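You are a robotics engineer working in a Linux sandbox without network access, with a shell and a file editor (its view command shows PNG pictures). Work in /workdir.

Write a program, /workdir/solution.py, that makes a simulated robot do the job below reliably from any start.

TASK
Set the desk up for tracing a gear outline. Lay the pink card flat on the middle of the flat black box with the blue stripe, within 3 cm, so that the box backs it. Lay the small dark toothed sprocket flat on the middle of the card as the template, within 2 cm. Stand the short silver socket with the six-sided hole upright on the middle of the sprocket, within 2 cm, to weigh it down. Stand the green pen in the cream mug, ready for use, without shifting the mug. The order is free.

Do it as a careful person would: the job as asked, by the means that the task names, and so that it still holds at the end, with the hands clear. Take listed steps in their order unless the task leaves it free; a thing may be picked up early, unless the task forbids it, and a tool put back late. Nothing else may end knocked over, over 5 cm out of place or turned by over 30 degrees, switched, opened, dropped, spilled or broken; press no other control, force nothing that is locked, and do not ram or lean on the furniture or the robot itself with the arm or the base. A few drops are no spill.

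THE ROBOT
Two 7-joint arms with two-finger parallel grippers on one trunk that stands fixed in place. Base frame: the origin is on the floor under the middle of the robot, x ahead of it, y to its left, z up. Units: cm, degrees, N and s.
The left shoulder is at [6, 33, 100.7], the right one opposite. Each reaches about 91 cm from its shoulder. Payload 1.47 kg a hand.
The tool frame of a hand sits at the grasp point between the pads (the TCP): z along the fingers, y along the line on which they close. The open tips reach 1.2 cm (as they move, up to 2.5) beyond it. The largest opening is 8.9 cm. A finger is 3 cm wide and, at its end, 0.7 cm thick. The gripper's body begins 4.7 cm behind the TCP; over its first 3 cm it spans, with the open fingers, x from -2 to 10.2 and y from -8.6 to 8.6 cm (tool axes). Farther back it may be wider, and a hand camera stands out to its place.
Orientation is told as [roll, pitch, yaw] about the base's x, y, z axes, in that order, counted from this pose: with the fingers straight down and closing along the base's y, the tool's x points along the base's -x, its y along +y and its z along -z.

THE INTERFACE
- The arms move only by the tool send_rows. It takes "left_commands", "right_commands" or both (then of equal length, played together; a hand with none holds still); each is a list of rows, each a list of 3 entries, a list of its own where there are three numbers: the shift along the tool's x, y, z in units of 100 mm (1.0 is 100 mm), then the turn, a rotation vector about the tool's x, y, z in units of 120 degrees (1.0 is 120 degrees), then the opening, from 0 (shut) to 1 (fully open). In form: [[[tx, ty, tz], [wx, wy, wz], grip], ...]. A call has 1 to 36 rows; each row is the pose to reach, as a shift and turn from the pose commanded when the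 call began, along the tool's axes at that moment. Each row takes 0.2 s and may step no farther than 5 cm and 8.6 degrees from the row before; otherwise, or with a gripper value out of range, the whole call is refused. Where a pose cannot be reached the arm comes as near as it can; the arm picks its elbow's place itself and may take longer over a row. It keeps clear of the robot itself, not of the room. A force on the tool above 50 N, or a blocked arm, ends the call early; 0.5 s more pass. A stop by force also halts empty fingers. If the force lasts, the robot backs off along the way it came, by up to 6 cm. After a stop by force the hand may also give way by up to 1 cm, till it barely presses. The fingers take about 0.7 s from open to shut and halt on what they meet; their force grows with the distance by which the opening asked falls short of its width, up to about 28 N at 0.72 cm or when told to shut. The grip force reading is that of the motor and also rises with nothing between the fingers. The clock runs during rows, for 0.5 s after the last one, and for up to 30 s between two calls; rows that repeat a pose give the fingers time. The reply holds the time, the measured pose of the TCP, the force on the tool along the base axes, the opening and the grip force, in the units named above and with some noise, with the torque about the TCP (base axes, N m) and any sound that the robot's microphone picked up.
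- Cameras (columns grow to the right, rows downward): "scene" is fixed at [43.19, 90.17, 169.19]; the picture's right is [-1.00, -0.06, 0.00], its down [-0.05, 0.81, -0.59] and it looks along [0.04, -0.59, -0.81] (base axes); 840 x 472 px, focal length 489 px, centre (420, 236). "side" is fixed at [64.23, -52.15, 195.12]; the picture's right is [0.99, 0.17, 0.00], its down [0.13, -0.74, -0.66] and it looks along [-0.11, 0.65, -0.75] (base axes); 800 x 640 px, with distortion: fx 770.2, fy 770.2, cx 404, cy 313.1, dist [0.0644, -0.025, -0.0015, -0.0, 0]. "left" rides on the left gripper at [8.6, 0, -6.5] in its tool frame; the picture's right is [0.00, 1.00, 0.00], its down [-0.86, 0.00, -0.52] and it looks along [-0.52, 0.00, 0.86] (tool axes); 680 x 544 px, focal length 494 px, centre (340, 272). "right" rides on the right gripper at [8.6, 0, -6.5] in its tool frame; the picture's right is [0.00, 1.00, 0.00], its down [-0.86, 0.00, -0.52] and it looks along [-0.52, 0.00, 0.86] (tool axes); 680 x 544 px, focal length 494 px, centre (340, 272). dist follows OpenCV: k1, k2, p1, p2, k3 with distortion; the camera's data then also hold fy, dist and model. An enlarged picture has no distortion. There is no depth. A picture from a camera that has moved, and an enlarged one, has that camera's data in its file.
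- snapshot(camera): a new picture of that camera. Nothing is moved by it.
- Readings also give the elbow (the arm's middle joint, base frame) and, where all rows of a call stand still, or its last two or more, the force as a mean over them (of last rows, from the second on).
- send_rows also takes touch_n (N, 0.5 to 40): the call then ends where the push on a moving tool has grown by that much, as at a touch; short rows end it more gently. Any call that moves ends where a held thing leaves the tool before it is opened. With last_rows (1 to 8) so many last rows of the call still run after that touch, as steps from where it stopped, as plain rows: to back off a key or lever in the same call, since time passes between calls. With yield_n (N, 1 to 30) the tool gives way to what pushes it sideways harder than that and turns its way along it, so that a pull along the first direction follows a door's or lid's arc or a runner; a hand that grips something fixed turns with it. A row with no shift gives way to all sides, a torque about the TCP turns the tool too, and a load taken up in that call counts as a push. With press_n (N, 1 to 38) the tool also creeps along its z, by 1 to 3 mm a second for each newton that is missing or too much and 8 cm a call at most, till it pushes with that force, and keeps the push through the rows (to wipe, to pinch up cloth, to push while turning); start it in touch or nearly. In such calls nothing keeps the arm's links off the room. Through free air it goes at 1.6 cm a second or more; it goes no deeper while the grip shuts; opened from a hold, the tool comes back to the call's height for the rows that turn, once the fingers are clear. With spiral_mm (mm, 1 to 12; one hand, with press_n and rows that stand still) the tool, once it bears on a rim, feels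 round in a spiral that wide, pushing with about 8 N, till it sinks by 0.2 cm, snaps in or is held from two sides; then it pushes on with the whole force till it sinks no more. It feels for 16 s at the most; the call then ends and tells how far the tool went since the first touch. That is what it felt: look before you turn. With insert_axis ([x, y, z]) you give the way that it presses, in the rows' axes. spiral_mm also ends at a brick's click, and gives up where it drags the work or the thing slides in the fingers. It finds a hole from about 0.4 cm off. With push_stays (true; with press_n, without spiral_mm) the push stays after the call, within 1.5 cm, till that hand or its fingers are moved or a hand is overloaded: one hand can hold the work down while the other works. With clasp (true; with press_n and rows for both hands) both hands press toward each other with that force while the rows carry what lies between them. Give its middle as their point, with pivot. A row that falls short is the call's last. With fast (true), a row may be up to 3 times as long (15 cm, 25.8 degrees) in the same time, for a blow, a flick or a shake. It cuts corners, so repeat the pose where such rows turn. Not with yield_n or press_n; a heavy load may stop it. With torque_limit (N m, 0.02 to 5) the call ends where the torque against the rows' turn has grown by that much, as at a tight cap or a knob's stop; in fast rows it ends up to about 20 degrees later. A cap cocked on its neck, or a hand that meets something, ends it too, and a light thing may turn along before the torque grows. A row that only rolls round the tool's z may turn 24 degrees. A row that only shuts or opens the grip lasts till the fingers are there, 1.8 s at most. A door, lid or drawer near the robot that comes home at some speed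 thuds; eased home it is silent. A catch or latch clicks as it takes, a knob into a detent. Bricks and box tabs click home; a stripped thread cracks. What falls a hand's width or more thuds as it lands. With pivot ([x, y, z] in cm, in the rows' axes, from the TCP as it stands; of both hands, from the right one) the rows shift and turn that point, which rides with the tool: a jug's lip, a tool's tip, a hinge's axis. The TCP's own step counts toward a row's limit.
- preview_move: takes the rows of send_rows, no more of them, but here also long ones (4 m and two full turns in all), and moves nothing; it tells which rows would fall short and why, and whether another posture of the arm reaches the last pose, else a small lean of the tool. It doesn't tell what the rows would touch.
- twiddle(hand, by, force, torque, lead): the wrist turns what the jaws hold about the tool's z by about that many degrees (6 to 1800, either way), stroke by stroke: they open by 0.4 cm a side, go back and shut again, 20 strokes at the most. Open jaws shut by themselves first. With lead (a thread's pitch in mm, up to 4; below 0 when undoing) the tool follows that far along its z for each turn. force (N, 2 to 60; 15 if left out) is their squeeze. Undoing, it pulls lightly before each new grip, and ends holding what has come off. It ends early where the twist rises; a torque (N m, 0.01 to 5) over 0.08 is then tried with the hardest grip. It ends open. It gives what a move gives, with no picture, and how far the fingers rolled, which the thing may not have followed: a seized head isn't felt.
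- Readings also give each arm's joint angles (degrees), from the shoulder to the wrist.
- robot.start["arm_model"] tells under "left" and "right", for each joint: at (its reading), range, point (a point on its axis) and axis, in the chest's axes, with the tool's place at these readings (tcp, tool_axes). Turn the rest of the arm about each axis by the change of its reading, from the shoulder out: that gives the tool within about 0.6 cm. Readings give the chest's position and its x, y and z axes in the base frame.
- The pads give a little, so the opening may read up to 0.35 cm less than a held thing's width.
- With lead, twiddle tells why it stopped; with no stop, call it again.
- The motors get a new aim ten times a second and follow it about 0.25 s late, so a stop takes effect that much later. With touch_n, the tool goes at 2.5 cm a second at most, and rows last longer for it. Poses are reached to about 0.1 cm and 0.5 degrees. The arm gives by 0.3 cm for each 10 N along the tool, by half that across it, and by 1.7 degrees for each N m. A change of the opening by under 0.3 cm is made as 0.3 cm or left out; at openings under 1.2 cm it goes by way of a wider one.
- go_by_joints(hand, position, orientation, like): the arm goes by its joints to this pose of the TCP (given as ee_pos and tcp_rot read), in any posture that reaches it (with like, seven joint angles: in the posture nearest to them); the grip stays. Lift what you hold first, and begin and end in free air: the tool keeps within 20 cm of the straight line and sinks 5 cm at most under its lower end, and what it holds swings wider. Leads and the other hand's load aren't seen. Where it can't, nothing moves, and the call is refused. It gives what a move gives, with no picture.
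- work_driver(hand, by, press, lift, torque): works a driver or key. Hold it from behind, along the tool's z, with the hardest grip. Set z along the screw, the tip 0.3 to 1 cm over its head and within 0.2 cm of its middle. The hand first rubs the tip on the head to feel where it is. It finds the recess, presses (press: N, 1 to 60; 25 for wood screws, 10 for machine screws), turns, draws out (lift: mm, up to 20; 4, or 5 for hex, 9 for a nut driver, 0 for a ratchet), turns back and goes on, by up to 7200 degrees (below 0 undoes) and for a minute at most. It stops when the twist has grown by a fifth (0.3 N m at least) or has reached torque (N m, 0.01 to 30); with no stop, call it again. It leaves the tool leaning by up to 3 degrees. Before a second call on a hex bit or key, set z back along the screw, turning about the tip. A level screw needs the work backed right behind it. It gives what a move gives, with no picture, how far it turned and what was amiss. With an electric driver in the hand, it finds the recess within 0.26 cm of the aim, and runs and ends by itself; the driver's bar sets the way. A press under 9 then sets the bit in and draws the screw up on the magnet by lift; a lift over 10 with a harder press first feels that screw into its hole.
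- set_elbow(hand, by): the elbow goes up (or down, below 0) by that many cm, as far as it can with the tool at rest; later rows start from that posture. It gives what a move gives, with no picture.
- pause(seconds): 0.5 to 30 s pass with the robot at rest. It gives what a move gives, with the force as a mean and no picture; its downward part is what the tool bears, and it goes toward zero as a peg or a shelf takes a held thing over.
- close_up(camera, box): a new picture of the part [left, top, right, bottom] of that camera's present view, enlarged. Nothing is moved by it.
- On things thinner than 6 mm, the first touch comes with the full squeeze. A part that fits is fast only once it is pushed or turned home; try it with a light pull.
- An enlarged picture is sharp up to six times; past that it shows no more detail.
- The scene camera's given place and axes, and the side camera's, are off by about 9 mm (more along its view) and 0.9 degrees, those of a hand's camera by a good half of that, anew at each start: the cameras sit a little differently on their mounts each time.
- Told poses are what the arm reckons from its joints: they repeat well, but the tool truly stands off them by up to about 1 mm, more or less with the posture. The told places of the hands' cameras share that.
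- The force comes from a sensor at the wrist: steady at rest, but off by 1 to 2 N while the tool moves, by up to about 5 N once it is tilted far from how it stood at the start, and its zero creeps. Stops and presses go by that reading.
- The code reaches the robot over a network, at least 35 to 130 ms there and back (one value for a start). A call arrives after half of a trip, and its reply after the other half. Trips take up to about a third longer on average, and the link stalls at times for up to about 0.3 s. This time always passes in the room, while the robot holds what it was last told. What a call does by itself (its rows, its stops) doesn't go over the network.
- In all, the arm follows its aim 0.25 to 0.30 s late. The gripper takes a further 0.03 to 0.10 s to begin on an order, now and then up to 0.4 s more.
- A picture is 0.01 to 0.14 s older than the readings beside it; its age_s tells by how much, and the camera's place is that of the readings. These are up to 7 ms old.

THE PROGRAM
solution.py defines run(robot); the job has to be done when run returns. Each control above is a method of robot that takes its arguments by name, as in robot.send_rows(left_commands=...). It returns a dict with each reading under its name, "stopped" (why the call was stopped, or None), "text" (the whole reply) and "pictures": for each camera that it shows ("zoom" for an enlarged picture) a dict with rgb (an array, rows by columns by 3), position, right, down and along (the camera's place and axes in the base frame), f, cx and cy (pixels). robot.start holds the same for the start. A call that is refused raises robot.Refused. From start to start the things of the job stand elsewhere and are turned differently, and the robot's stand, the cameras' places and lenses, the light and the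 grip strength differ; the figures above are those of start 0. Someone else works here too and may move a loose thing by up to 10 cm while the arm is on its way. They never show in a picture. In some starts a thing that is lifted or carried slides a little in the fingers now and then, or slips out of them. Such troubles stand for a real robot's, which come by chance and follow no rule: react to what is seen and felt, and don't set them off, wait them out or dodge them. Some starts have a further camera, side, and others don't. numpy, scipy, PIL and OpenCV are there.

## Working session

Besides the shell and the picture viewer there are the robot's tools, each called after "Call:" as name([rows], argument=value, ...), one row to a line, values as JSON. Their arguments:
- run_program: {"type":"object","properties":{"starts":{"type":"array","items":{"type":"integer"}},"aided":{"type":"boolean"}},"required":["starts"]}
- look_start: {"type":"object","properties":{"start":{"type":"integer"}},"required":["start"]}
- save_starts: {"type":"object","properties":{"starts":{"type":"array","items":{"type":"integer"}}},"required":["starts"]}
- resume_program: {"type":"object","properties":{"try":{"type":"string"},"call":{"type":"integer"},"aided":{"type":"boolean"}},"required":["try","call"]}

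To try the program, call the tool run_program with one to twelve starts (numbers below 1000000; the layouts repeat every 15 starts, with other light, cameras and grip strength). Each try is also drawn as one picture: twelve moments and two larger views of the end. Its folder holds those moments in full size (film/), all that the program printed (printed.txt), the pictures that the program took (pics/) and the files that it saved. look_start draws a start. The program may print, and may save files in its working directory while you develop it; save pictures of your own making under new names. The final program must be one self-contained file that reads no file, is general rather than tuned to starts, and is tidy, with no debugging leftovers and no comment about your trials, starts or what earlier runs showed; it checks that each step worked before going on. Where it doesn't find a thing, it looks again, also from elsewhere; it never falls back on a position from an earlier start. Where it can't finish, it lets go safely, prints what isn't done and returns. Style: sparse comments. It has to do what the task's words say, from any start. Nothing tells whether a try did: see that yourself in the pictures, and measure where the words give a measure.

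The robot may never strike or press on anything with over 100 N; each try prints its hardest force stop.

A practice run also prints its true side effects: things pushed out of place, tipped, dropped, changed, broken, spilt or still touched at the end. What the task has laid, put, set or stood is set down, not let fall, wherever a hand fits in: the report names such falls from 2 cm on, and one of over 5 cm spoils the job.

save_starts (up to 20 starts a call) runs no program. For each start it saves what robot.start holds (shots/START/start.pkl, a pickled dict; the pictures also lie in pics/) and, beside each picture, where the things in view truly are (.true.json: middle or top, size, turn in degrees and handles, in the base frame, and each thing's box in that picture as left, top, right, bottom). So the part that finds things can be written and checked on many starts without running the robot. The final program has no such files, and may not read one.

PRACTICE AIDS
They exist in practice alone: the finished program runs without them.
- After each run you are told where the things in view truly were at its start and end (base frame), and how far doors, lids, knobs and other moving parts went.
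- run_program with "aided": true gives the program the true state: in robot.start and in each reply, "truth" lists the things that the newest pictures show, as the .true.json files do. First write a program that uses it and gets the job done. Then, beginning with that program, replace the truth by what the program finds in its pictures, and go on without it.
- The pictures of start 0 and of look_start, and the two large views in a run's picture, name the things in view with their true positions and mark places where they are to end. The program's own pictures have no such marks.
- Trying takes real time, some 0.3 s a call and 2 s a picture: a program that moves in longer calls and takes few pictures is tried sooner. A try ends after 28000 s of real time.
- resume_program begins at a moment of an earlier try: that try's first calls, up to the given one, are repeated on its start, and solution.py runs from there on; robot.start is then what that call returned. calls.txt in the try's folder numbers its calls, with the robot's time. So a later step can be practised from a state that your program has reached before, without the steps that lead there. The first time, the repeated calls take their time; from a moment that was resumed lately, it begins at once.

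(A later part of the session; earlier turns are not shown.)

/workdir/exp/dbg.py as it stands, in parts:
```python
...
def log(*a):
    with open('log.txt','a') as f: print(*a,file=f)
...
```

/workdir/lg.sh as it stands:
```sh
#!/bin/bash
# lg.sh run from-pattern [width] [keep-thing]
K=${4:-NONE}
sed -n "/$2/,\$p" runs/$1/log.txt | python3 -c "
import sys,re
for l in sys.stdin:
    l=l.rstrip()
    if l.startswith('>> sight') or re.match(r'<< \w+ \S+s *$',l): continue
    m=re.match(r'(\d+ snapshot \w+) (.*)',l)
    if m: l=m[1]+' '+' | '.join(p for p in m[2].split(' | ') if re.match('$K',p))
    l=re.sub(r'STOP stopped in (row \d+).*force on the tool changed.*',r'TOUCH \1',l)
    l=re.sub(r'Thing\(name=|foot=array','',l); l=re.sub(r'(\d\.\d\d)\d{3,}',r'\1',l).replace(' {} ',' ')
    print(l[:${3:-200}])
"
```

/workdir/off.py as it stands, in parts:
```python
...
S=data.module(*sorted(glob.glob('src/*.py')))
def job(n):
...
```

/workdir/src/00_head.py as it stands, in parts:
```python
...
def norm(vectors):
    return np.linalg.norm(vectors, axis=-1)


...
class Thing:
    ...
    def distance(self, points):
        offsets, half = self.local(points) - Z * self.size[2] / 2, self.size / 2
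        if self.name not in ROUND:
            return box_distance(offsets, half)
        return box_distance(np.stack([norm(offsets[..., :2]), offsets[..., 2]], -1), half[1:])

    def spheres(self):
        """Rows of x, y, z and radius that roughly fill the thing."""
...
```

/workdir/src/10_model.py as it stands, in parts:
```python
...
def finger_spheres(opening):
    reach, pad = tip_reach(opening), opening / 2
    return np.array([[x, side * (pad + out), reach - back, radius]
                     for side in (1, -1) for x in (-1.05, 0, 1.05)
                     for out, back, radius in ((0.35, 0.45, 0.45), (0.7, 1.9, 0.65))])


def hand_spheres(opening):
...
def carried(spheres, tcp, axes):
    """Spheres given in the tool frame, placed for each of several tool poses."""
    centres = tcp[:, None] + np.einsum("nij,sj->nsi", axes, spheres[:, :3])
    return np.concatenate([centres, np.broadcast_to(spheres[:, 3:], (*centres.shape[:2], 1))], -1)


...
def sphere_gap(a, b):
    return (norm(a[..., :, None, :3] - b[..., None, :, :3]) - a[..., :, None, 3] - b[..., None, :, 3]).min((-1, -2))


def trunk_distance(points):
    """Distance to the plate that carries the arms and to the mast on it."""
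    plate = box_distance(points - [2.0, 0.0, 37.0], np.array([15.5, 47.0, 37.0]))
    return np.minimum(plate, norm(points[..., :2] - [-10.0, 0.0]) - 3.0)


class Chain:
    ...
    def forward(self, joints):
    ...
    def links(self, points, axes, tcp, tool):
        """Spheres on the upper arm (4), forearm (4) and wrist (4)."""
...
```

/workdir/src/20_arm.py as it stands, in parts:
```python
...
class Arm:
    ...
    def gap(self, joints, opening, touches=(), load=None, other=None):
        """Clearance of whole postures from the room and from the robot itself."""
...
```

```bash
cd /workdir && ./lg.sh 020_start13 '>> advance card' 215 'sprocket' | grep -v plan_pinch | head -120
```

```text
>> advance card
>> lay card box
>> slide_to_edge 'card', ([61.13, 23.13, 81.92]), yaw=94.0, score=0.83) 'box', ([77.89,  8.39, 81.92]), yaw=283.74, score=0.92)
>> slide 'card', ([61.13, 23.13, 81.92]), yaw=94.0, score=0.83)
23 t49.0 go_by left 0 [62.78, 23.16, 94.61] [0.3, 0.0, 180.0] F [0.1, -0.4, -0.2] op 3.64 0.1 q [-7, 22, 20, 93, -8, 66, 15]
24 snapshot left sprocket [79.6, -14.4, 82.3] y40.0 t0
<< sight 0.1s 'card', ([61.04, 23.24, 81.92]), yaw=93.5, score=0.90)
25 t50.6 send_ left 4 [62.69, 23.19, 85.52] [0.2, 0.1, 179.9] F [0.1, -0.3, 0.3] op 3.64 0.0 q [-6, 28, 18, 100, -10, 54, 16]
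26 t52.5 send_ left 7 {'touch_n': 2.5} [62.67, 23.23, 84.65] [0.2, 0.1, 179.9] F [0.1, -0.2, 0.8] op 3.64 0.0 q [-6, 28, 18, 101, -10, 52, 16] TOUCH row 6
27 t60.3 send_ left 36 {'press_n': 4.0} [43.61, 23.22, 84.65] [0.0, -0.1, 179.9] F [0.9, 0.3, 3.3] op 3.64 0.1 q [-7, -4, 21, 144, 2, 41, 12]
28 t64.6 send_ left 18 {'press_n': 4.0} [34.33, 23.18, 84.66] [0.0, -0.1, 180.0] F [1.6, -0.3, 4.3] op 3.64 0.4 q [0, -23, 21, 160, 12, 42, 10]
29 t65.6 send_ left 2 [34.27, 23.06, 85.53] [0.0, -0.2, 179.9] F [0.2, -0.3, -0.2] op 3.64 0.0 q [0, -25, 21, 160, 12, 45, 10]
30 t66.8 send_ left 3 [34.26, 23.09, 94.57] [0.1, -0.1, 179.9] F [0.1, -0.1, 0.1] op 3.64 0.1 q [0, -35, 17, 150, 11, 64, 10]
31 snapshot left sprocket [79.6, -14.4, 82.3] y40.0 t0
<< sight 0.1s 'card', ([37.54, 23.  , 81.92]), yaw=93.5, score=0.98)
32 pause {'seconds': 0.6}
33 snapshot left sprocket [79.6, -14.4, 82.3] y40.0 t0
<< sight 0.1s 'card', ([37.55, 23.  , 81.92]), yaw=93.5, score=0.98)
>> advance card
>> lay card box
>> slide_to_edge 'card', ([37.55, 23.  , 81.92]), yaw=93.5, score=0.98) 'box', ([77.89,  8.39, 81.92]), yaw=283.74, score=0.92)
>> slide 'card', ([37.55, 23.  , 81.92]), yaw=93.5, score=0.98)
34 t72.8 go_by left 0 [39.12, 23.06, 94.62] [0.0, -0.2, 179.9] F [0.0, -0.2, 0.1] op 3.64 0.1 q [-4, -24, 19, 143, 9, 61, 9]
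35 snapshot left sprocket [79.6, -14.4, 82.3] y40.0 t0
<< sight 0.1s 'card', ([37.55, 22.95, 81.92]), yaw=93.5, score=0.91)
36 t74.4 send_ left 4 [39.06, 22.94, 85.42] [0.0, -0.3, 179.9] F [0.1, -0.3, 0.3] op 3.64 0.1 q [-5, -14, 22, 151, 8, 43, 11]
37 t76.1 send_ left 7 {'touch_n': 2.5} [39.09, 22.91, 84.66] [0.0, -0.2, 179.9] F [0.2, -0.3, 0.1] op 3.64 0.1 q [-5, -13, 22, 152, 8, 41, 11] TOUCH row 6
38 t80.4 send_ left 18 {'press_n': 4.0} [32.85, 23.02, 84.66] [0.1, 0.2, 179.9] F [1.2, -0.6, 3.1] op 3.64 0.1 q [1, -27, 22, 163, 14, 43, 10]
39 t82.2 send_ left 2 [32.88, 22.99, 85.52] [0.0, 0.1, 179.9] F [0.0, -0.3, 0.0] op 3.64 0.0 q [1, -28, 21, 162, 14, 45, 10]
40 t83.4 send_ left 3 [32.84, 23.03, 94.53] [0.1, 0.2, 180.0] F [-0.3, -0.4, -0.3] op 3.64 0.0 q [1, -38, 17, 152, 12, 65, 10]
41 snapshot left sprocket [79.6, -14.4, 82.3] y40.0 t0
<< sight 0.1s 'card', ([32.14, 23.  , 81.92]), yaw=93.0, score=0.96)
42 pause {'seconds': 0.6}
43 snapshot left sprocket [79.6, -14.4, 82.3] y40.0 t0
<< sight 0.1s 'card', ([32.13, 23.  , 81.92]), yaw=93.5, score=0.98)
>> advance card
>> lay card box
>> slide_to_edge 'card', ([32.13, 23.  , 81.92]), yaw=93.5, score=0.98) 'box', ([77.89,  8.39, 81.92]), yaw=283.74, score=0.92)
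>> slide 'card', ([32.13, 23.  , 81.92]), yaw=93.5, score=0.98)
44 t88.5 go_by left 0 [33.74, 23.03, 94.57] [0.0, 0.1, 179.9] F [0.0, -0.2, 0.2] op 3.64 0.2 q [0, -36, 17, 151, 11, 64, 10]
45 snapshot left sprocket [79.6, -14.4, 82.3] y40.0 t0
<< sight 0.1s 'card', ([32.13, 23.06, 81.92]), yaw=93.5, score=0.91)
46 t90.2 send_ left 4 [33.72, 23.04, 85.43] [0.0, 0.0, 179.9] F [0.0, -0.1, 0.1] op 3.64 0.1 q [1, -26, 20, 161, 13, 44, 10]
47 t91.9 send_ left 7 {'touch_n': 2.5} [33.73, 23.02, 84.68] [0.0, 0.1, 179.9] F [-0.1, -0.3, 0.3] op 3.64 0.0 q [1, -25, 21, 161, 13, 43, 10] TOUCH row 6
48 t94.2 send_ left 8 {'press_n': 4.0} [32.87, 22.99, 84.68] [0.0, 0.0, -180.0] F [0.2, -0.1, 4.2] op 3.64 0.7 q [2, -27, 21, 163, 13, 43, 10]
49 t95.2 send_ left 2 [32.83, 23.02, 85.48] [-0.1, -0.1, 180.0] F [0.2, -0.3, 0.2] op 3.64 0.1 q [2, -28, 20, 162, 13, 45, 10]
50 t96.4 send_ left 3 [32.86, 23.06, 94.52] [0.0, 0.0, -180.0] F [0.1, -0.2, -0.3] op 3.64 0.0 q [2, -38, 17, 152, 11, 65, 10]
51 snapshot left sprocket [79.6, -14.4, 82.3] y40.0 t0
<< sight 0.1s 'card', ([31.36, 23.  , 81.92]), yaw=93.0, score=0.91)
>> advance card
>> lay card box
52 t99.5 send_ right 1 [27.37, -45.36, 128.48] [0.0, 15.2, 149.7] F [0.0, 0.0, 0.0] op 3.6 0.0 q [-30, -40, 0, 100, 0, 105, 0]
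53 t101.5 go_by left 0 [27.35, 45.34, 128.53] [-0.1, 15.2, -150.1] F [0.3, -0.2, 0.0] op 3.64 0.2 q [-30, -40, 0, 100, 0, 105, 0]
!! lay no clear way for the right arm
!! advance no clear way for the right arm
>> recover
>> advance card
>> lay card box
54 t132.5 go_by right 0 [35.22, -31.55, 109.68] [6.7, -37.1, -122.1] F [0.2, -0.3, 0.3] op 3.6 0.0 q [14, -18, 10, 117, -24, 107, -39]
55 t134.2 go_by right 0 [29.86, -14.85, 98.22] [-75.1, -41.1, 23.6] F [-0.1, -0.7, -0.5] op 3.6 0.1 q [52, 4, 26, 134, -49, 110, -78]
56 t135.8 go_by right 0 [30.9, 9.5, 84.8] [-75.4, -24.8, 66.7] F [-1.7, -1.6, 3.4] op 3.6 0.0 q [76, 35, 13, 114, -76, 92, -94] STOP stopped (right hand): the arm was blocked (hand on something outside); the command
!! lay the right arm was stopped: stopped (right hand): the arm was blocked (hand on something outside); the commanded pose is now the measured one
!! advance the right arm was stopped: stopped (right hand): the arm was blocked (hand on something outside); the commanded pose is now the measured one
>> recover
57 t137.6 send_ right 3 [30.61, 9.45, 85.04] [-75.5, -24.9, 66.3] F [1.4, -0.7, 2.3] op 3.6 0.0 q [113, 38, -29, 115, -59, 74, -100] STOP stopped in row 2 (left hand): the arm was blocked (arm near the other arm); t
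!! recover the right arm was stopped: stopped in row 2 (left hand): the arm was blocked (arm near the other arm); the commanded pose is now the measured one
>> recover
58 t138.5 send_ right 4 [29.54, 9.84, 85.24] [-75.6, -24.8, 66.5] F [0.1, -0.7, 2.0] op 3.6 0.0 q [114, 38, -28, 114, -58, 75, -101]
!! recover the right arm fell short
>> recover
59 t139.3 send_ right 3 [29.54, 9.84, 85.24] [-75.6, -24.8, 66.4] F [0.0, -0.7, 2.1] op 3.6 0.1 q [114, 38, -28, 114, -58, 75, -101]
!! recover the right arm fell short
>> advance card
>> lay card box
60 go_by_joints REFUSED it found no way there; nothing moved
61 go_by_joints REFUSED it found no way there; nothing moved
!! lay the right arm refused a move: it found no way there; nothing moved
!! advance the right arm refused a move: it found no way there; nothing moved
>> recover
62 t142.4 send_ right 3 [29.54, 9.84, 85.24] [-75.6, -24.8, 66.4] F [0.0, -0.6, 2.2] op 3.6 0.1 q [114, 38, -28, 114, -58, 75, -101]
!! recover the right arm fell short
>> recover
63 t143.2 send_ right 3 [29.54, 9.84, 85.24] [-75.6, -24.8, 66.4] F [0.1, -0.5, 2.1] op 3.6 0.0 q [114, 38, -28, 114, -58, 75, -101]
!! recover the right arm fell short
>> recover
64 t144.1 send_ right 3 [29.54, 9.84, 85.24] [-75.6, -24.8, 66.4] F [0.0, -0.6, 2.2] op 3.6 0.1 q [114, 38, -28, 114, -58, 75, -101]
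!! recover the right arm fell short
>> advance card
>> lay card box
65 t147.8 go_by right 0 [35.22, 2.9, 97.15] [-110.3, -6.7, 77.2] F [-0.1, -0.1, -0.9] op 3.6 0.0 q [104, 32, -21, 127, -84, 103, -108]
66 t149.8 go_by right 0 [26.5, 19.24, 86.24] [-91.9, -1.6, 91.8] F [0.0, -0.1, -0.5] op 3.6 0.1 q [98, 44, -4, 106, -86, 91, -118]
67 t151.6 go_by right 0 [20.79, 21.48, 82.08] [-90.0, -0.1, 99.7] F [-0.3, -0.2, -0.5] op 3.6 0.0 q [98, 49, 4, 104, -91, 93, -117]
68 t154.6 send_ right 12 {'touch_n': 4.0} [26.8, 22.51, 82.08] [-90.1, 0.0, 100.1] F [-0.2, -0.1, -0.6] op 3.6 0.1 q [93, 49, 1, 104, -96, 87, -117]
69 t155.9 send_ right 1 [26.77, 22.52, 82.1] [-90.1, 0.0, 100.1] F [0.0, 0.0, -0.3] op 0.24 24.6 q [93, 49, 1, 104, -96, 88, -117]
70 t156.9 send_ right 2 [26.77, 22.52, 82.1] [-90.1, 0.0, 100.1] F [-0.1, -0.1, -0.2] op 0.24 24.7 q [93, 49, 1, 104, -96, 88, -117]
71 t160.1 send_ right 8 [30.67, 22.53, 90.11] [-90.0, -0.1, 100.2] F [-0.4, 0.0, -0.7] op 0.24 24.6 q [42, 56, 57, 113, -131, 116, -135]
72 t163.3 go_by right 0 [36.2, 16.52, 94.77] [-94.4, -11.6, 93.6] F [0.0, -0.2, -1.0] op 0.24 24.4 q [32, 50, 60, 119, -129, 120, -123]
73 t164.8 go_by right 0 [48.24, 15.59, 93.31] [-80.1, -41.8, 77.2] F [-0.2, -0.5, -0.7] op 0.24 25.0 q [36, 41, 41, 105, -113, 93, -94]
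74 t167.3 go_by right 0 [49.5, 17.43, 104.08] [60.9, -28.5, -81.1] F [0.0, -0.3, -0.5] op 0.24 24.6 q [45, 25, 25, 94, -82, 70, -12]
75 t169.5 go_by right 0 [55.51, 12.16, 95.38] [20.5, 31.2, -145.7] F [-0.4, -0.2, -0.5] op 0.24 24.7 q [42, 26, 9, 95, -47, 45, 51]
76 t171.8 go_by right 0 [67.66, 4.56, 98.98] [-40.0, 0.1, 110.8] F [-0.1, -0.1, -0.7] op 0.24 24.9 q [40, 26, -9, 96, -12, 20, 112]
77 snapshot right sprocket [79.6, -14.4, 82.3] y40.0 t0
<< sight 0.3s 'box', ([77.83,  8.46, 81.92]), yaw=283.95, score=0.67)
>> lay_down
78 t174.0 send_ right 5 [74.04, 7.57, 94.43] [-58.2, 0.1, 110.8] F [-0.3, -0.3, -0.9] op 0.24 24.8 q [50, 46, -26, 89, -14, -8, 124]
79 t176.1 send_ right 7 {'touch_n': 1.5} [74.01, 7.57, 91.75] [-58.2, 0.1, 110.8] F [-0.2, -0.2, -0.4] op 0.24 24.2 q [50, 49, -28, 89, -12, -11, 125]
80 t178.5 send_ right 11 {'touch_n': 1.5} [74.06, 7.59, 90.68] [-58.2, 0.0, 110.8] F [0.0, 0.2, 0.0] op 0.24 24.5 q [51, 50, -28, 88, -12, -12, 125] TOUCH row 9
81 t183.4 send_ right 12 [74.07, 7.58, 90.69] [-58.1, 0.0, 110.8] F [-0.3, 0.0, -0.3] op 6.84 0.0 q [51, 50, -28, 88, -12, -12, 125]
82 t185.6 send_ right 8 [70.75, 6.35, 90.76] [-58.2, 0.0, 110.8] F [-0.1, 0.0, -0.6] op 6.84 0.0 q [57, 46, -33, 99, -9, -16, 124]
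83 t187.2 send_ right 5 [67.63, 4.48, 99.0] [-39.7, 0.0, 110.6] F [-0.1, 0.0, -0.6] op 6.84 0.1 q [42, 26, -12, 96, -9, 20, 110]
84 snapshot right sprocket [79.6, -14.4, 82.3] y40.0 t0
<< sight 0.1s 'card', ([77.31,  8.6 , 85.92]), yaw=104.0, score=0.95)
85 pause {'seconds': 0.6}
86 snapshot right sprocket [79.6, -14.4, 82.3] y40.0 t0
<< sight 0.1s 'card', ([77.36,  8.57, 85.92]), yaw=104.0, score=0.92)
>> advance sprocket
>> lay sprocket card
>> slide_to_edge 'sprocket', ([ 79.8 , -14.5 ,  81.92]), yaw=-15.57, score=0.99) 'card', ([77.36,  8.57, 85.92]), yaw=104.0, score=0.92)
>> slide 'sprocket', ([ 79.8 , -14.5 ,  81.92]), yaw=-15.57, score=0.99)
87 t204.3 go_by right 0 [76.11, -11.89, 94.15] [0.1, 30.0, 150.1] F [0.0, -0.1, -0.1] op 6.84 0.0 q [44, 46, -34, 70, 0, 50, 53]
```

View /workdir/runs/020_start13/film.png

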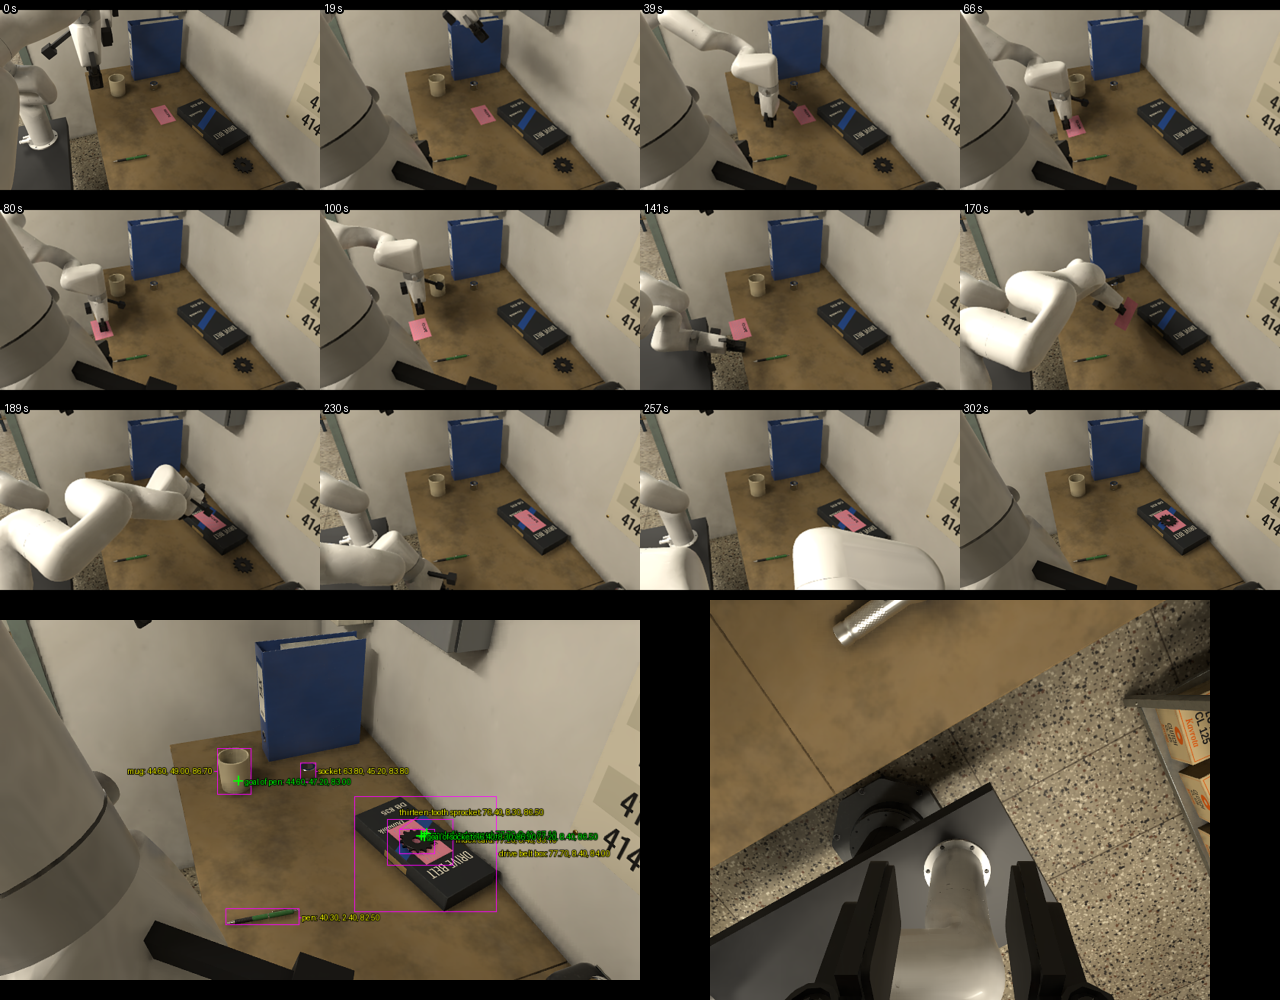

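```bash
cd /workdir && ./lg.sh 020_start13 '^87 t204' 215 'sprocket' | grep -v plan_pinch | cut -c1-200 | head -75
```

```text
87 t204.3 go_by right 0 [76.11, -11.89, 94.15] [0.1, 30.0, 150.1] F [0.0, -0.1, -0.1] op 6.84 0.0 q [44, 46, -34, 70, 0, 50, 53]
88 t205.6 send_ right 1 [76.1, -11.92, 94.1] [0.0, 30.0, 150.0] F [-0.1, 0.0, -0.5] op 3.64 0.0 q [44, 46, -34, 70, 0, 50, 53]
89 snapshot right sprocket [79.6, -14.4, 82.3] y40.0 t0
<< sight 0.1s 'sprocket', ([ 79.6 , -14.36,  81.92]), yaw=-15.0, score=1.0)
90 t207.4 send_ right 4 [80.18, -14.24, 86.16] [0.0, 30.0, 150.0] F [0.1, 0.0, -0.7] op 3.64 0.0 q [36, 58, -30, 62, 3, 45, 52]
91 t209.1 send_ right 7 {'touch_n': 2.5} [80.21, -14.21, 85.46] [0.0, 30.0, 150.0] F [-0.5, -0.2, 0.2] op 3.64 0.0 q [36, 59, -30, 62, 3, 44, 52] TOUCH row 6
92 t217.5 send_ right 36 {'press_n': 7.0} [62.25, -14.92, 85.25] [0.1, 30.4, 149.6] F [-3.5, -4.7, 16.1] op 3.24 3.6 q [66, 30, -46, 116, -10, 25, 66]
93 t225.4 send_ right 36 {'press_n': 7.0} [40.61, -13.87, 84.86] [-1.1, 30.0, 149.8] F [5.0, 0.6, 13.8] op 3.6 4.1 q [153, 18, -113, 153, -27, 25, 93]
94 t228.8 send_ right 14 {'press_n': 7.0} [33.29, -14.58, 84.91] [0.0, 30.0, 150.1] F [3.1, 2.1, 10.3] op 3.6 4.0 q [177, 30, -124, 163, -10, 30, 88]
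95 t230.4 send_ right 2 [33.09, -14.91, 85.32] [0.9, 29.4, 150.5] F [-0.1, 0.1, -0.2] op 3.72 0.0 q [176, 34, -122, 163, -2, 32, 81]
!! slide the right arm fell short
!! slide_to_edge the right arm fell short
!! lay the right arm fell short
!! advance the right arm fell short
>> recover
96 t231.7 send_ right 3 [30.58, -13.37, 90.48] [0.8, 29.5, 150.5] F [0.0, -0.1, -0.5] op 3.72 0.1 q [175, 55, -117, 158, 24, 50, 61]
>> advance sprocket
>> lay sprocket card
>> slide_to_edge 'sprocket', ([ 32.68, -14.69,  81.92]), yaw=-15.0, score=1.0) 'card', ([77.36,  8.57, 85.92]), yaw=104.0, score=0.92)
>> slide 'sprocket', ([ 32.68, -14.69,  81.92]), yaw=-15.0, score=1.0)
97 t235.9 go_by right 0 [33.51, -14.73, 95.05] [-0.2, -0.1, 74.7] F [0.0, -0.2, -0.1] op 3.72 0.1 q [146, 52, -125, 142, 42, 78, 102]
98 snapshot right sprocket [34.4, -12.9, 82.3] y34.0 t0
<< sight 0.1s 'sprocket', ([ 34.48, -12.88,  81.92]), yaw=6.34, score=0.99)
99 pause {'seconds': 0.6}
100 snapshot right sprocket [34.4, -12.9, 82.3] y34.0 t0
<< sight 0.1s 'sprocket', ([ 34.46, -12.85,  81.92]), yaw=6.34, score=0.99)
!! slide the sprocket is no longer where it was
!! slide_to_edge the sprocket is no longer where it was
!! lay the sprocket is no longer where it was
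!! advance the sprocket is no longer where it was
>> recover
>> advance sprocket
>> lay sprocket card
>> slide_to_edge 'sprocket', ([ 34.46, -12.85,  81.92]), yaw=6.34, score=0.99) 'card', ([77.36,  8.57, 85.92]), yaw=104.0, score=0.92)
>> slide 'sprocket', ([ 34.46, -12.85,  81.92]), yaw=6.34, score=0.99)
101 t241.2 go_by right 0 [35.27, -12.83, 95.04] [0.0, -0.1, 90.1] F [0.0, 0.2, -0.3] op 3.72 0.0 q [143, 47, -121, 138, 41, 76, 89]
102 snapshot right sprocket [34.4, -12.9, 82.3] y34.0 t0
<< sight 0.1s 'sprocket', ([ 34.43, -12.74,  81.92]), yaw=5.76, score=0.99)
103 t242.8 send_ right 4 [35.24, -12.77, 85.82] [0.1, 0.0, 89.9] F [-0.1, -0.3, -0.1] op 3.72 0.1 q [138, 43, -106, 146, 49, 60, 87]
104 t244.7 send_ right 7 {'touch_n': 2.5} [35.29, -12.73, 85.03] [0.1, 0.0, 90.0] F [-0.1, -0.2, 0.4] op 3.44 0.0 q [137, 43, -104, 146, 50, 59, 87] TOUCH row 6
105 t247.7 send_ right 12 {'press_n': 7.0} [32.07, -12.83, 85.01] [-0.1, 0.0, 90.0] F [0.5, 0.1, 6.8] op 3.64 0.1 q [146, 47, -109, 151, 52, 61, 88]
106 t248.7 send_ right 2 [31.94, -12.85, 85.68] [0.0, 0.0, 89.9] F [0.2, -0.1, -0.3] op 3.6 0.1 q [147, 48, -110, 150, 51, 63, 88]
107 t250.0 send_ right 3 [31.9, -12.86, 94.72] [-0.1, 0.0, 89.9] F [0.0, -0.1, 0.0] op 3.6 0.1 q [150, 52, -125, 143, 42, 78, 91]
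108 snapshot right sprocket [31.0, -13.0, 82.3] y34.0 t0
<< sight 0.1s 'sprocket', ([ 31.39, -13.09,  81.92]), yaw=8.65, score=0.80)
>> advance sprocket
>> lay sprocket card
109 t253.7 go_by right 0 [35.41, -19.84, 88.91] [25.1, -5.1, 102.3] F [0.2, 0.3, 0.0] op 3.6 0.0 q [109, 31, -97, 130, 31, 85, 69]
110 t255.3 go_by right 0 [40.6, -25.9, 94.69] [17.7, -28.7, 119.6] F [0.2, -0.1, -0.2] op 3.6 0.0 q [67, 7, -68, 117, 20, 92, 48]
111 t257.1 go_by right 0 [41.81, -39.41, 111.49] [-11.8, -18.5, 143.3] F [0.2, 0.1, -0.5] op 3.6 0.1 q [24, -14, -39, 104, 9, 99, 26]
112 t258.8 go_by right 0 [27.12, -48.72, 131.92] [-7.9, 17.8, 146.6] F [-0.1, -0.2, -0.3] op 3.6 0.0 q [-15, -37, -13, 92, -2, 106, 5]
113 t259.9 go_by right 0 [27.36, -45.38, 128.49] [0.1, 15.0, 149.8] F [0.0, 0.0, -0.3] op 3.6 0.0 q [-30, -40, 0, 100, 0, 105, 0]
114 t262.7 go_by left 0 [44.19, 27.95, 108.9] [-47.5, -1.8, -178.7] F [1.0, -0.8, 0.4] op 3.64 0.0 q [28, -3, 4, 108, -38, 103, 33]
115 t265.5 go_by left 0 [28.29, -8.57, 89.5] [-89.3, 3.8, 104.5] F [1.5, -0.2, -0.3] op 3.64 0.1 q [85, 34, 9, 117, -77, 102, 66]
116 t266.5 go_by left 0 [21.07, -13.07, 82.34] [-90.1, 0.1, 90.3] F [0.9, -0.3, -0.8] op 3.64 0.2 q [92, 45, 12, 113, -83, 102, 69]
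117 t270.4 send_ left 12 {'touch_n': 4.0} [26.94, -13.07, 82.28] [-90.0, 0.1, 90.2] F [1.1, -0.2, -0.5] op 3.64 0.0 q [88, 44, 8, 115, -89, 97, 69]
118 t271.6 send_ left 1 [27.02, -13.12, 82.28] [-90.1, 0.1, 90.2] F [1.1, 0.0, -0.4] op 0.6 27.9 q [87, 44, 8, 115, -89, 97, 69]
119 t272.7 send_ left 2 [27.02, -13.12, 82.28] [-90.1, 0.1, 90.2] F [1.1, -0.1, -0.4] op 0.6 27.7 q [87, 44, 8, 115, -89, 97, 69]
120 t274.9 send_ left 8 [31.04, -13.07, 90.33] [-89.9, 0.1, 90.2] F [1.3, -0.1, -1.6] op 0.6 27.5 q [83, 30, 7, 121, -92, 93, 61]
121 t277.5 go_by left 0 [61.54, -3.15, 101.26] [-43.9, 2.7, 110.3] F [0.7, 0.0, -1.3] op 0.6 28.1 q [47, 22, -5, 93, -48, 51, 0]
122 t279.4 go_by left 0 [67.09, 4.65, 99.12] [-40.0, 0.2, 110.3] F [1.0, -0.4, -1.5] op 0.6 28.0 q [45, 24, -15, 94, -38, 43, -14]
123 snapshot left sprocket [69.4, 5.6, 96.0] y66.0 t50
<< sight 0.1s 'card', ([77.32,  8.57, 85.92]), yaw=104.0, score=0.83)
>> lay_down
124 t282.1 send_ left 5 [74.26, 7.47, 94.94] [-52.0, 0.1, 110.3] F [1.2, -0.3, -1.2] op 0.6 27.6 q [45, 36, -23, 89, -52, 31, 0]
125 t284.1 send_ left 7 {'touch_n': 1.5} [74.33, 7.47, 92.2] [-52.0, 0.0, 110.3] F [1.0, -0.3, -1.0] op 0.6 27.9 q [45, 38, -24, 90, -54, 29, 3]
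126 t286.8 send_ left 11 {'touch_n': 1.5} [74.32, 7.49, 91.1] [-52.1, 0.1, 110.3] F [1.1, -0.4, 0.2] op 0.6 27.8 q [45, 39, -25, 90, -55, 28, 5] TOUCH row 10
127 t292.2 send_ left 12 [74.32, 7.48, 91.08] [-52.1, 0.0, 110.3] F [0.9, -0.1, 0.2] op 8.88 0.0 q [45, 39, -25, 90, -55, 28, 5]
128 t295.3 send_ left 8 [71.02, 6.15, 91.09] [-52.1, 0.0, 110.3] F [1.0, -0.3, 0.0] op 8.88 0.1 q [50, 36, -26, 95, -58, 30, 10]
129 t296.9 send_ left 4 [67.04, 4.69, 99.13] [-40.1, 0.1, 110.2] F [1.0, -0.4, 0.2] op 8.88 0.1 q [45, 24, -16, 94, -37, 43, -14]
130 snapshot left sprocket [76.4, 8.3, 86.5] y54.0 t0
<< sight 0.1s 'sprocket', ([76.61,  8.58, 86.12]), yaw=0.57, score=0.91)
131 pause {'seconds': 0.6}
132 snapshot left sprocket [76.4, 8.3, 86.5] y54.0 t0
<< sight 0.1s 'sprocket', ([76.64,  8.61, 86.12]), yaw=-4.61, score=0.94)
```

```bash
cd /workdir && cat > t8.py <<'EOF'
from off import *
import re
J,R=job(13); a=J.arms[1]
def parts(a,q,op=3.6):
    q=np.atleast_2d(np.array(q,float)); tcp,tool,points,axes=a.chain.forward(q); links=a.chain.links(points,axes,tcp,tool)
    hand=S.carried(np.vstack([S.hand_spheres(op),S.finger_spheres(op)]),tcp,tool); whole=np.concatenate([links,hand],1)
    d=J.room.distance(hand[...,:3])-hand[...,3]
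    return 'tcp %s hand %.1f(%d) links %.1f trunk %.1f col %.1f self %.1f other %.1f'%(tcp[0],d.min(),d.argmin(),J.room.gap(links)[0],(S.trunk_distance(whole[...,:3])-whole[...,3]).min(),S.sphere_gap(whole[:,5:],a.chain.column)[0],S.sphere_gap(hand,links[:,:6])[0],S.sphere_gap(whole,a.other.spheres())[0])
for q in ([52,4,26,134,-49,110,-78],[76,35,13,114,-76,92,-94],[113,38,-29,115,-59,74,-100],[98,49,4,104,-91,93,-117],[93,49,1,104,-96,88,-117],[42,56,57,113,-131,116,-135]): print(q,parts(a,q))
print(a.chain.low,a.chain.high)
for f in sorted(glob.glob('runs/0[12]*/log.txt')):
    last={}
    for l in open(f):
        m=re.match(r'(\d+) t\S+ (\S+) (\w+) .*?(\[[^]]*\]) \[.* q (\[[^]]*\])',l)
        if m:
            q=np.array(eval(m[5])); p=np.array(eval(m[4]))
            if m[2]=='send_' and m[3] in last:
                q0,p0=last[m[3]]; dq=abs(q-q0)[[0,2]].min()
                if dq>12+np.linalg.norm(p-p0)*.5: print(f[5:-8],m[1],m[3],p0,p,q0,q)
            last[m[3]]=q,p
EOF
python3 t8.py
```

```text
[52, 4, 26, 134, -49, 110, -78] tcp [ 29.7 -15.   98.5] hand 12.2(2) links 24.2 trunk 13.4 col 14.4 self 17.8 other 14.7
[76, 35, 13, 114, -76, 92, -94] tcp [30.8  9.5 84.9] hand -0.4(22) links 20.6 trunk 6.9 col 21.9 self 20.9 other 4.0
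[113, 38, -29, 115, -59, 74, -100] tcp [30.7  9.3 85.1] hand -0.2(22) links 20.7 trunk 0.3 col 21.7 self 20.3 other 4.7
[98, 49, 4, 104, -91, 93, -117] tcp [20.2 21.8 82.3] hand 7.2(21) links 27.8 trunk 0.6 col 23.6 self 20.8 other 1.5
[93, 49, 1, 104, -96, 88, -117] tcp [26.5 22.5 82.3] hand 0.9(21) links 22.9 trunk 2.6 col 23.6 self 20.8 other 3.2
[42, 56, 57, 113, -131, 116, -135] tcp [30.1 22.7 90.4] hand 4.4(1) links 20.1 trunk 10.8 col 22.1 self 15.8 other 3.6
[-171. -112. -171.   34. -171.  -91. -171.] [171. 114. 171. 166. 171. 150. 171.]
014_start3 101 left [55.   0.1 91.1] [51.8  2.3 98.9] [ 18  16  18 138   8 -26  79] [-22  -8  58 135  28  10  67]
020_start13 57 right [30.9  9.5 84.8] [30.6  9.4 85. ] [ 76  35  13 114 -76  92 -94] [ 113   38  -29  115  -59   74 -100]
020_start13 71 right [26.8 22.5 82.1] [30.7 22.5 90.1] [  93   49    1  104  -96   88 -117] [  42   56   57  113 -131  116 -135]
020_start13 93 right [ 62.2 -14.9  85.2] [ 40.6 -13.9  84.9] [ 66  30 -46 116 -10  25  66] [ 153   18 -113  153  -27   25   93]
020_start2 93 left [ 26.6 -21.8  82.4] [ 30.6 -21.9  90.4] [  88   48    7  106  -99   91 -117] [  44   52   54  114 -126  113 -133]
```

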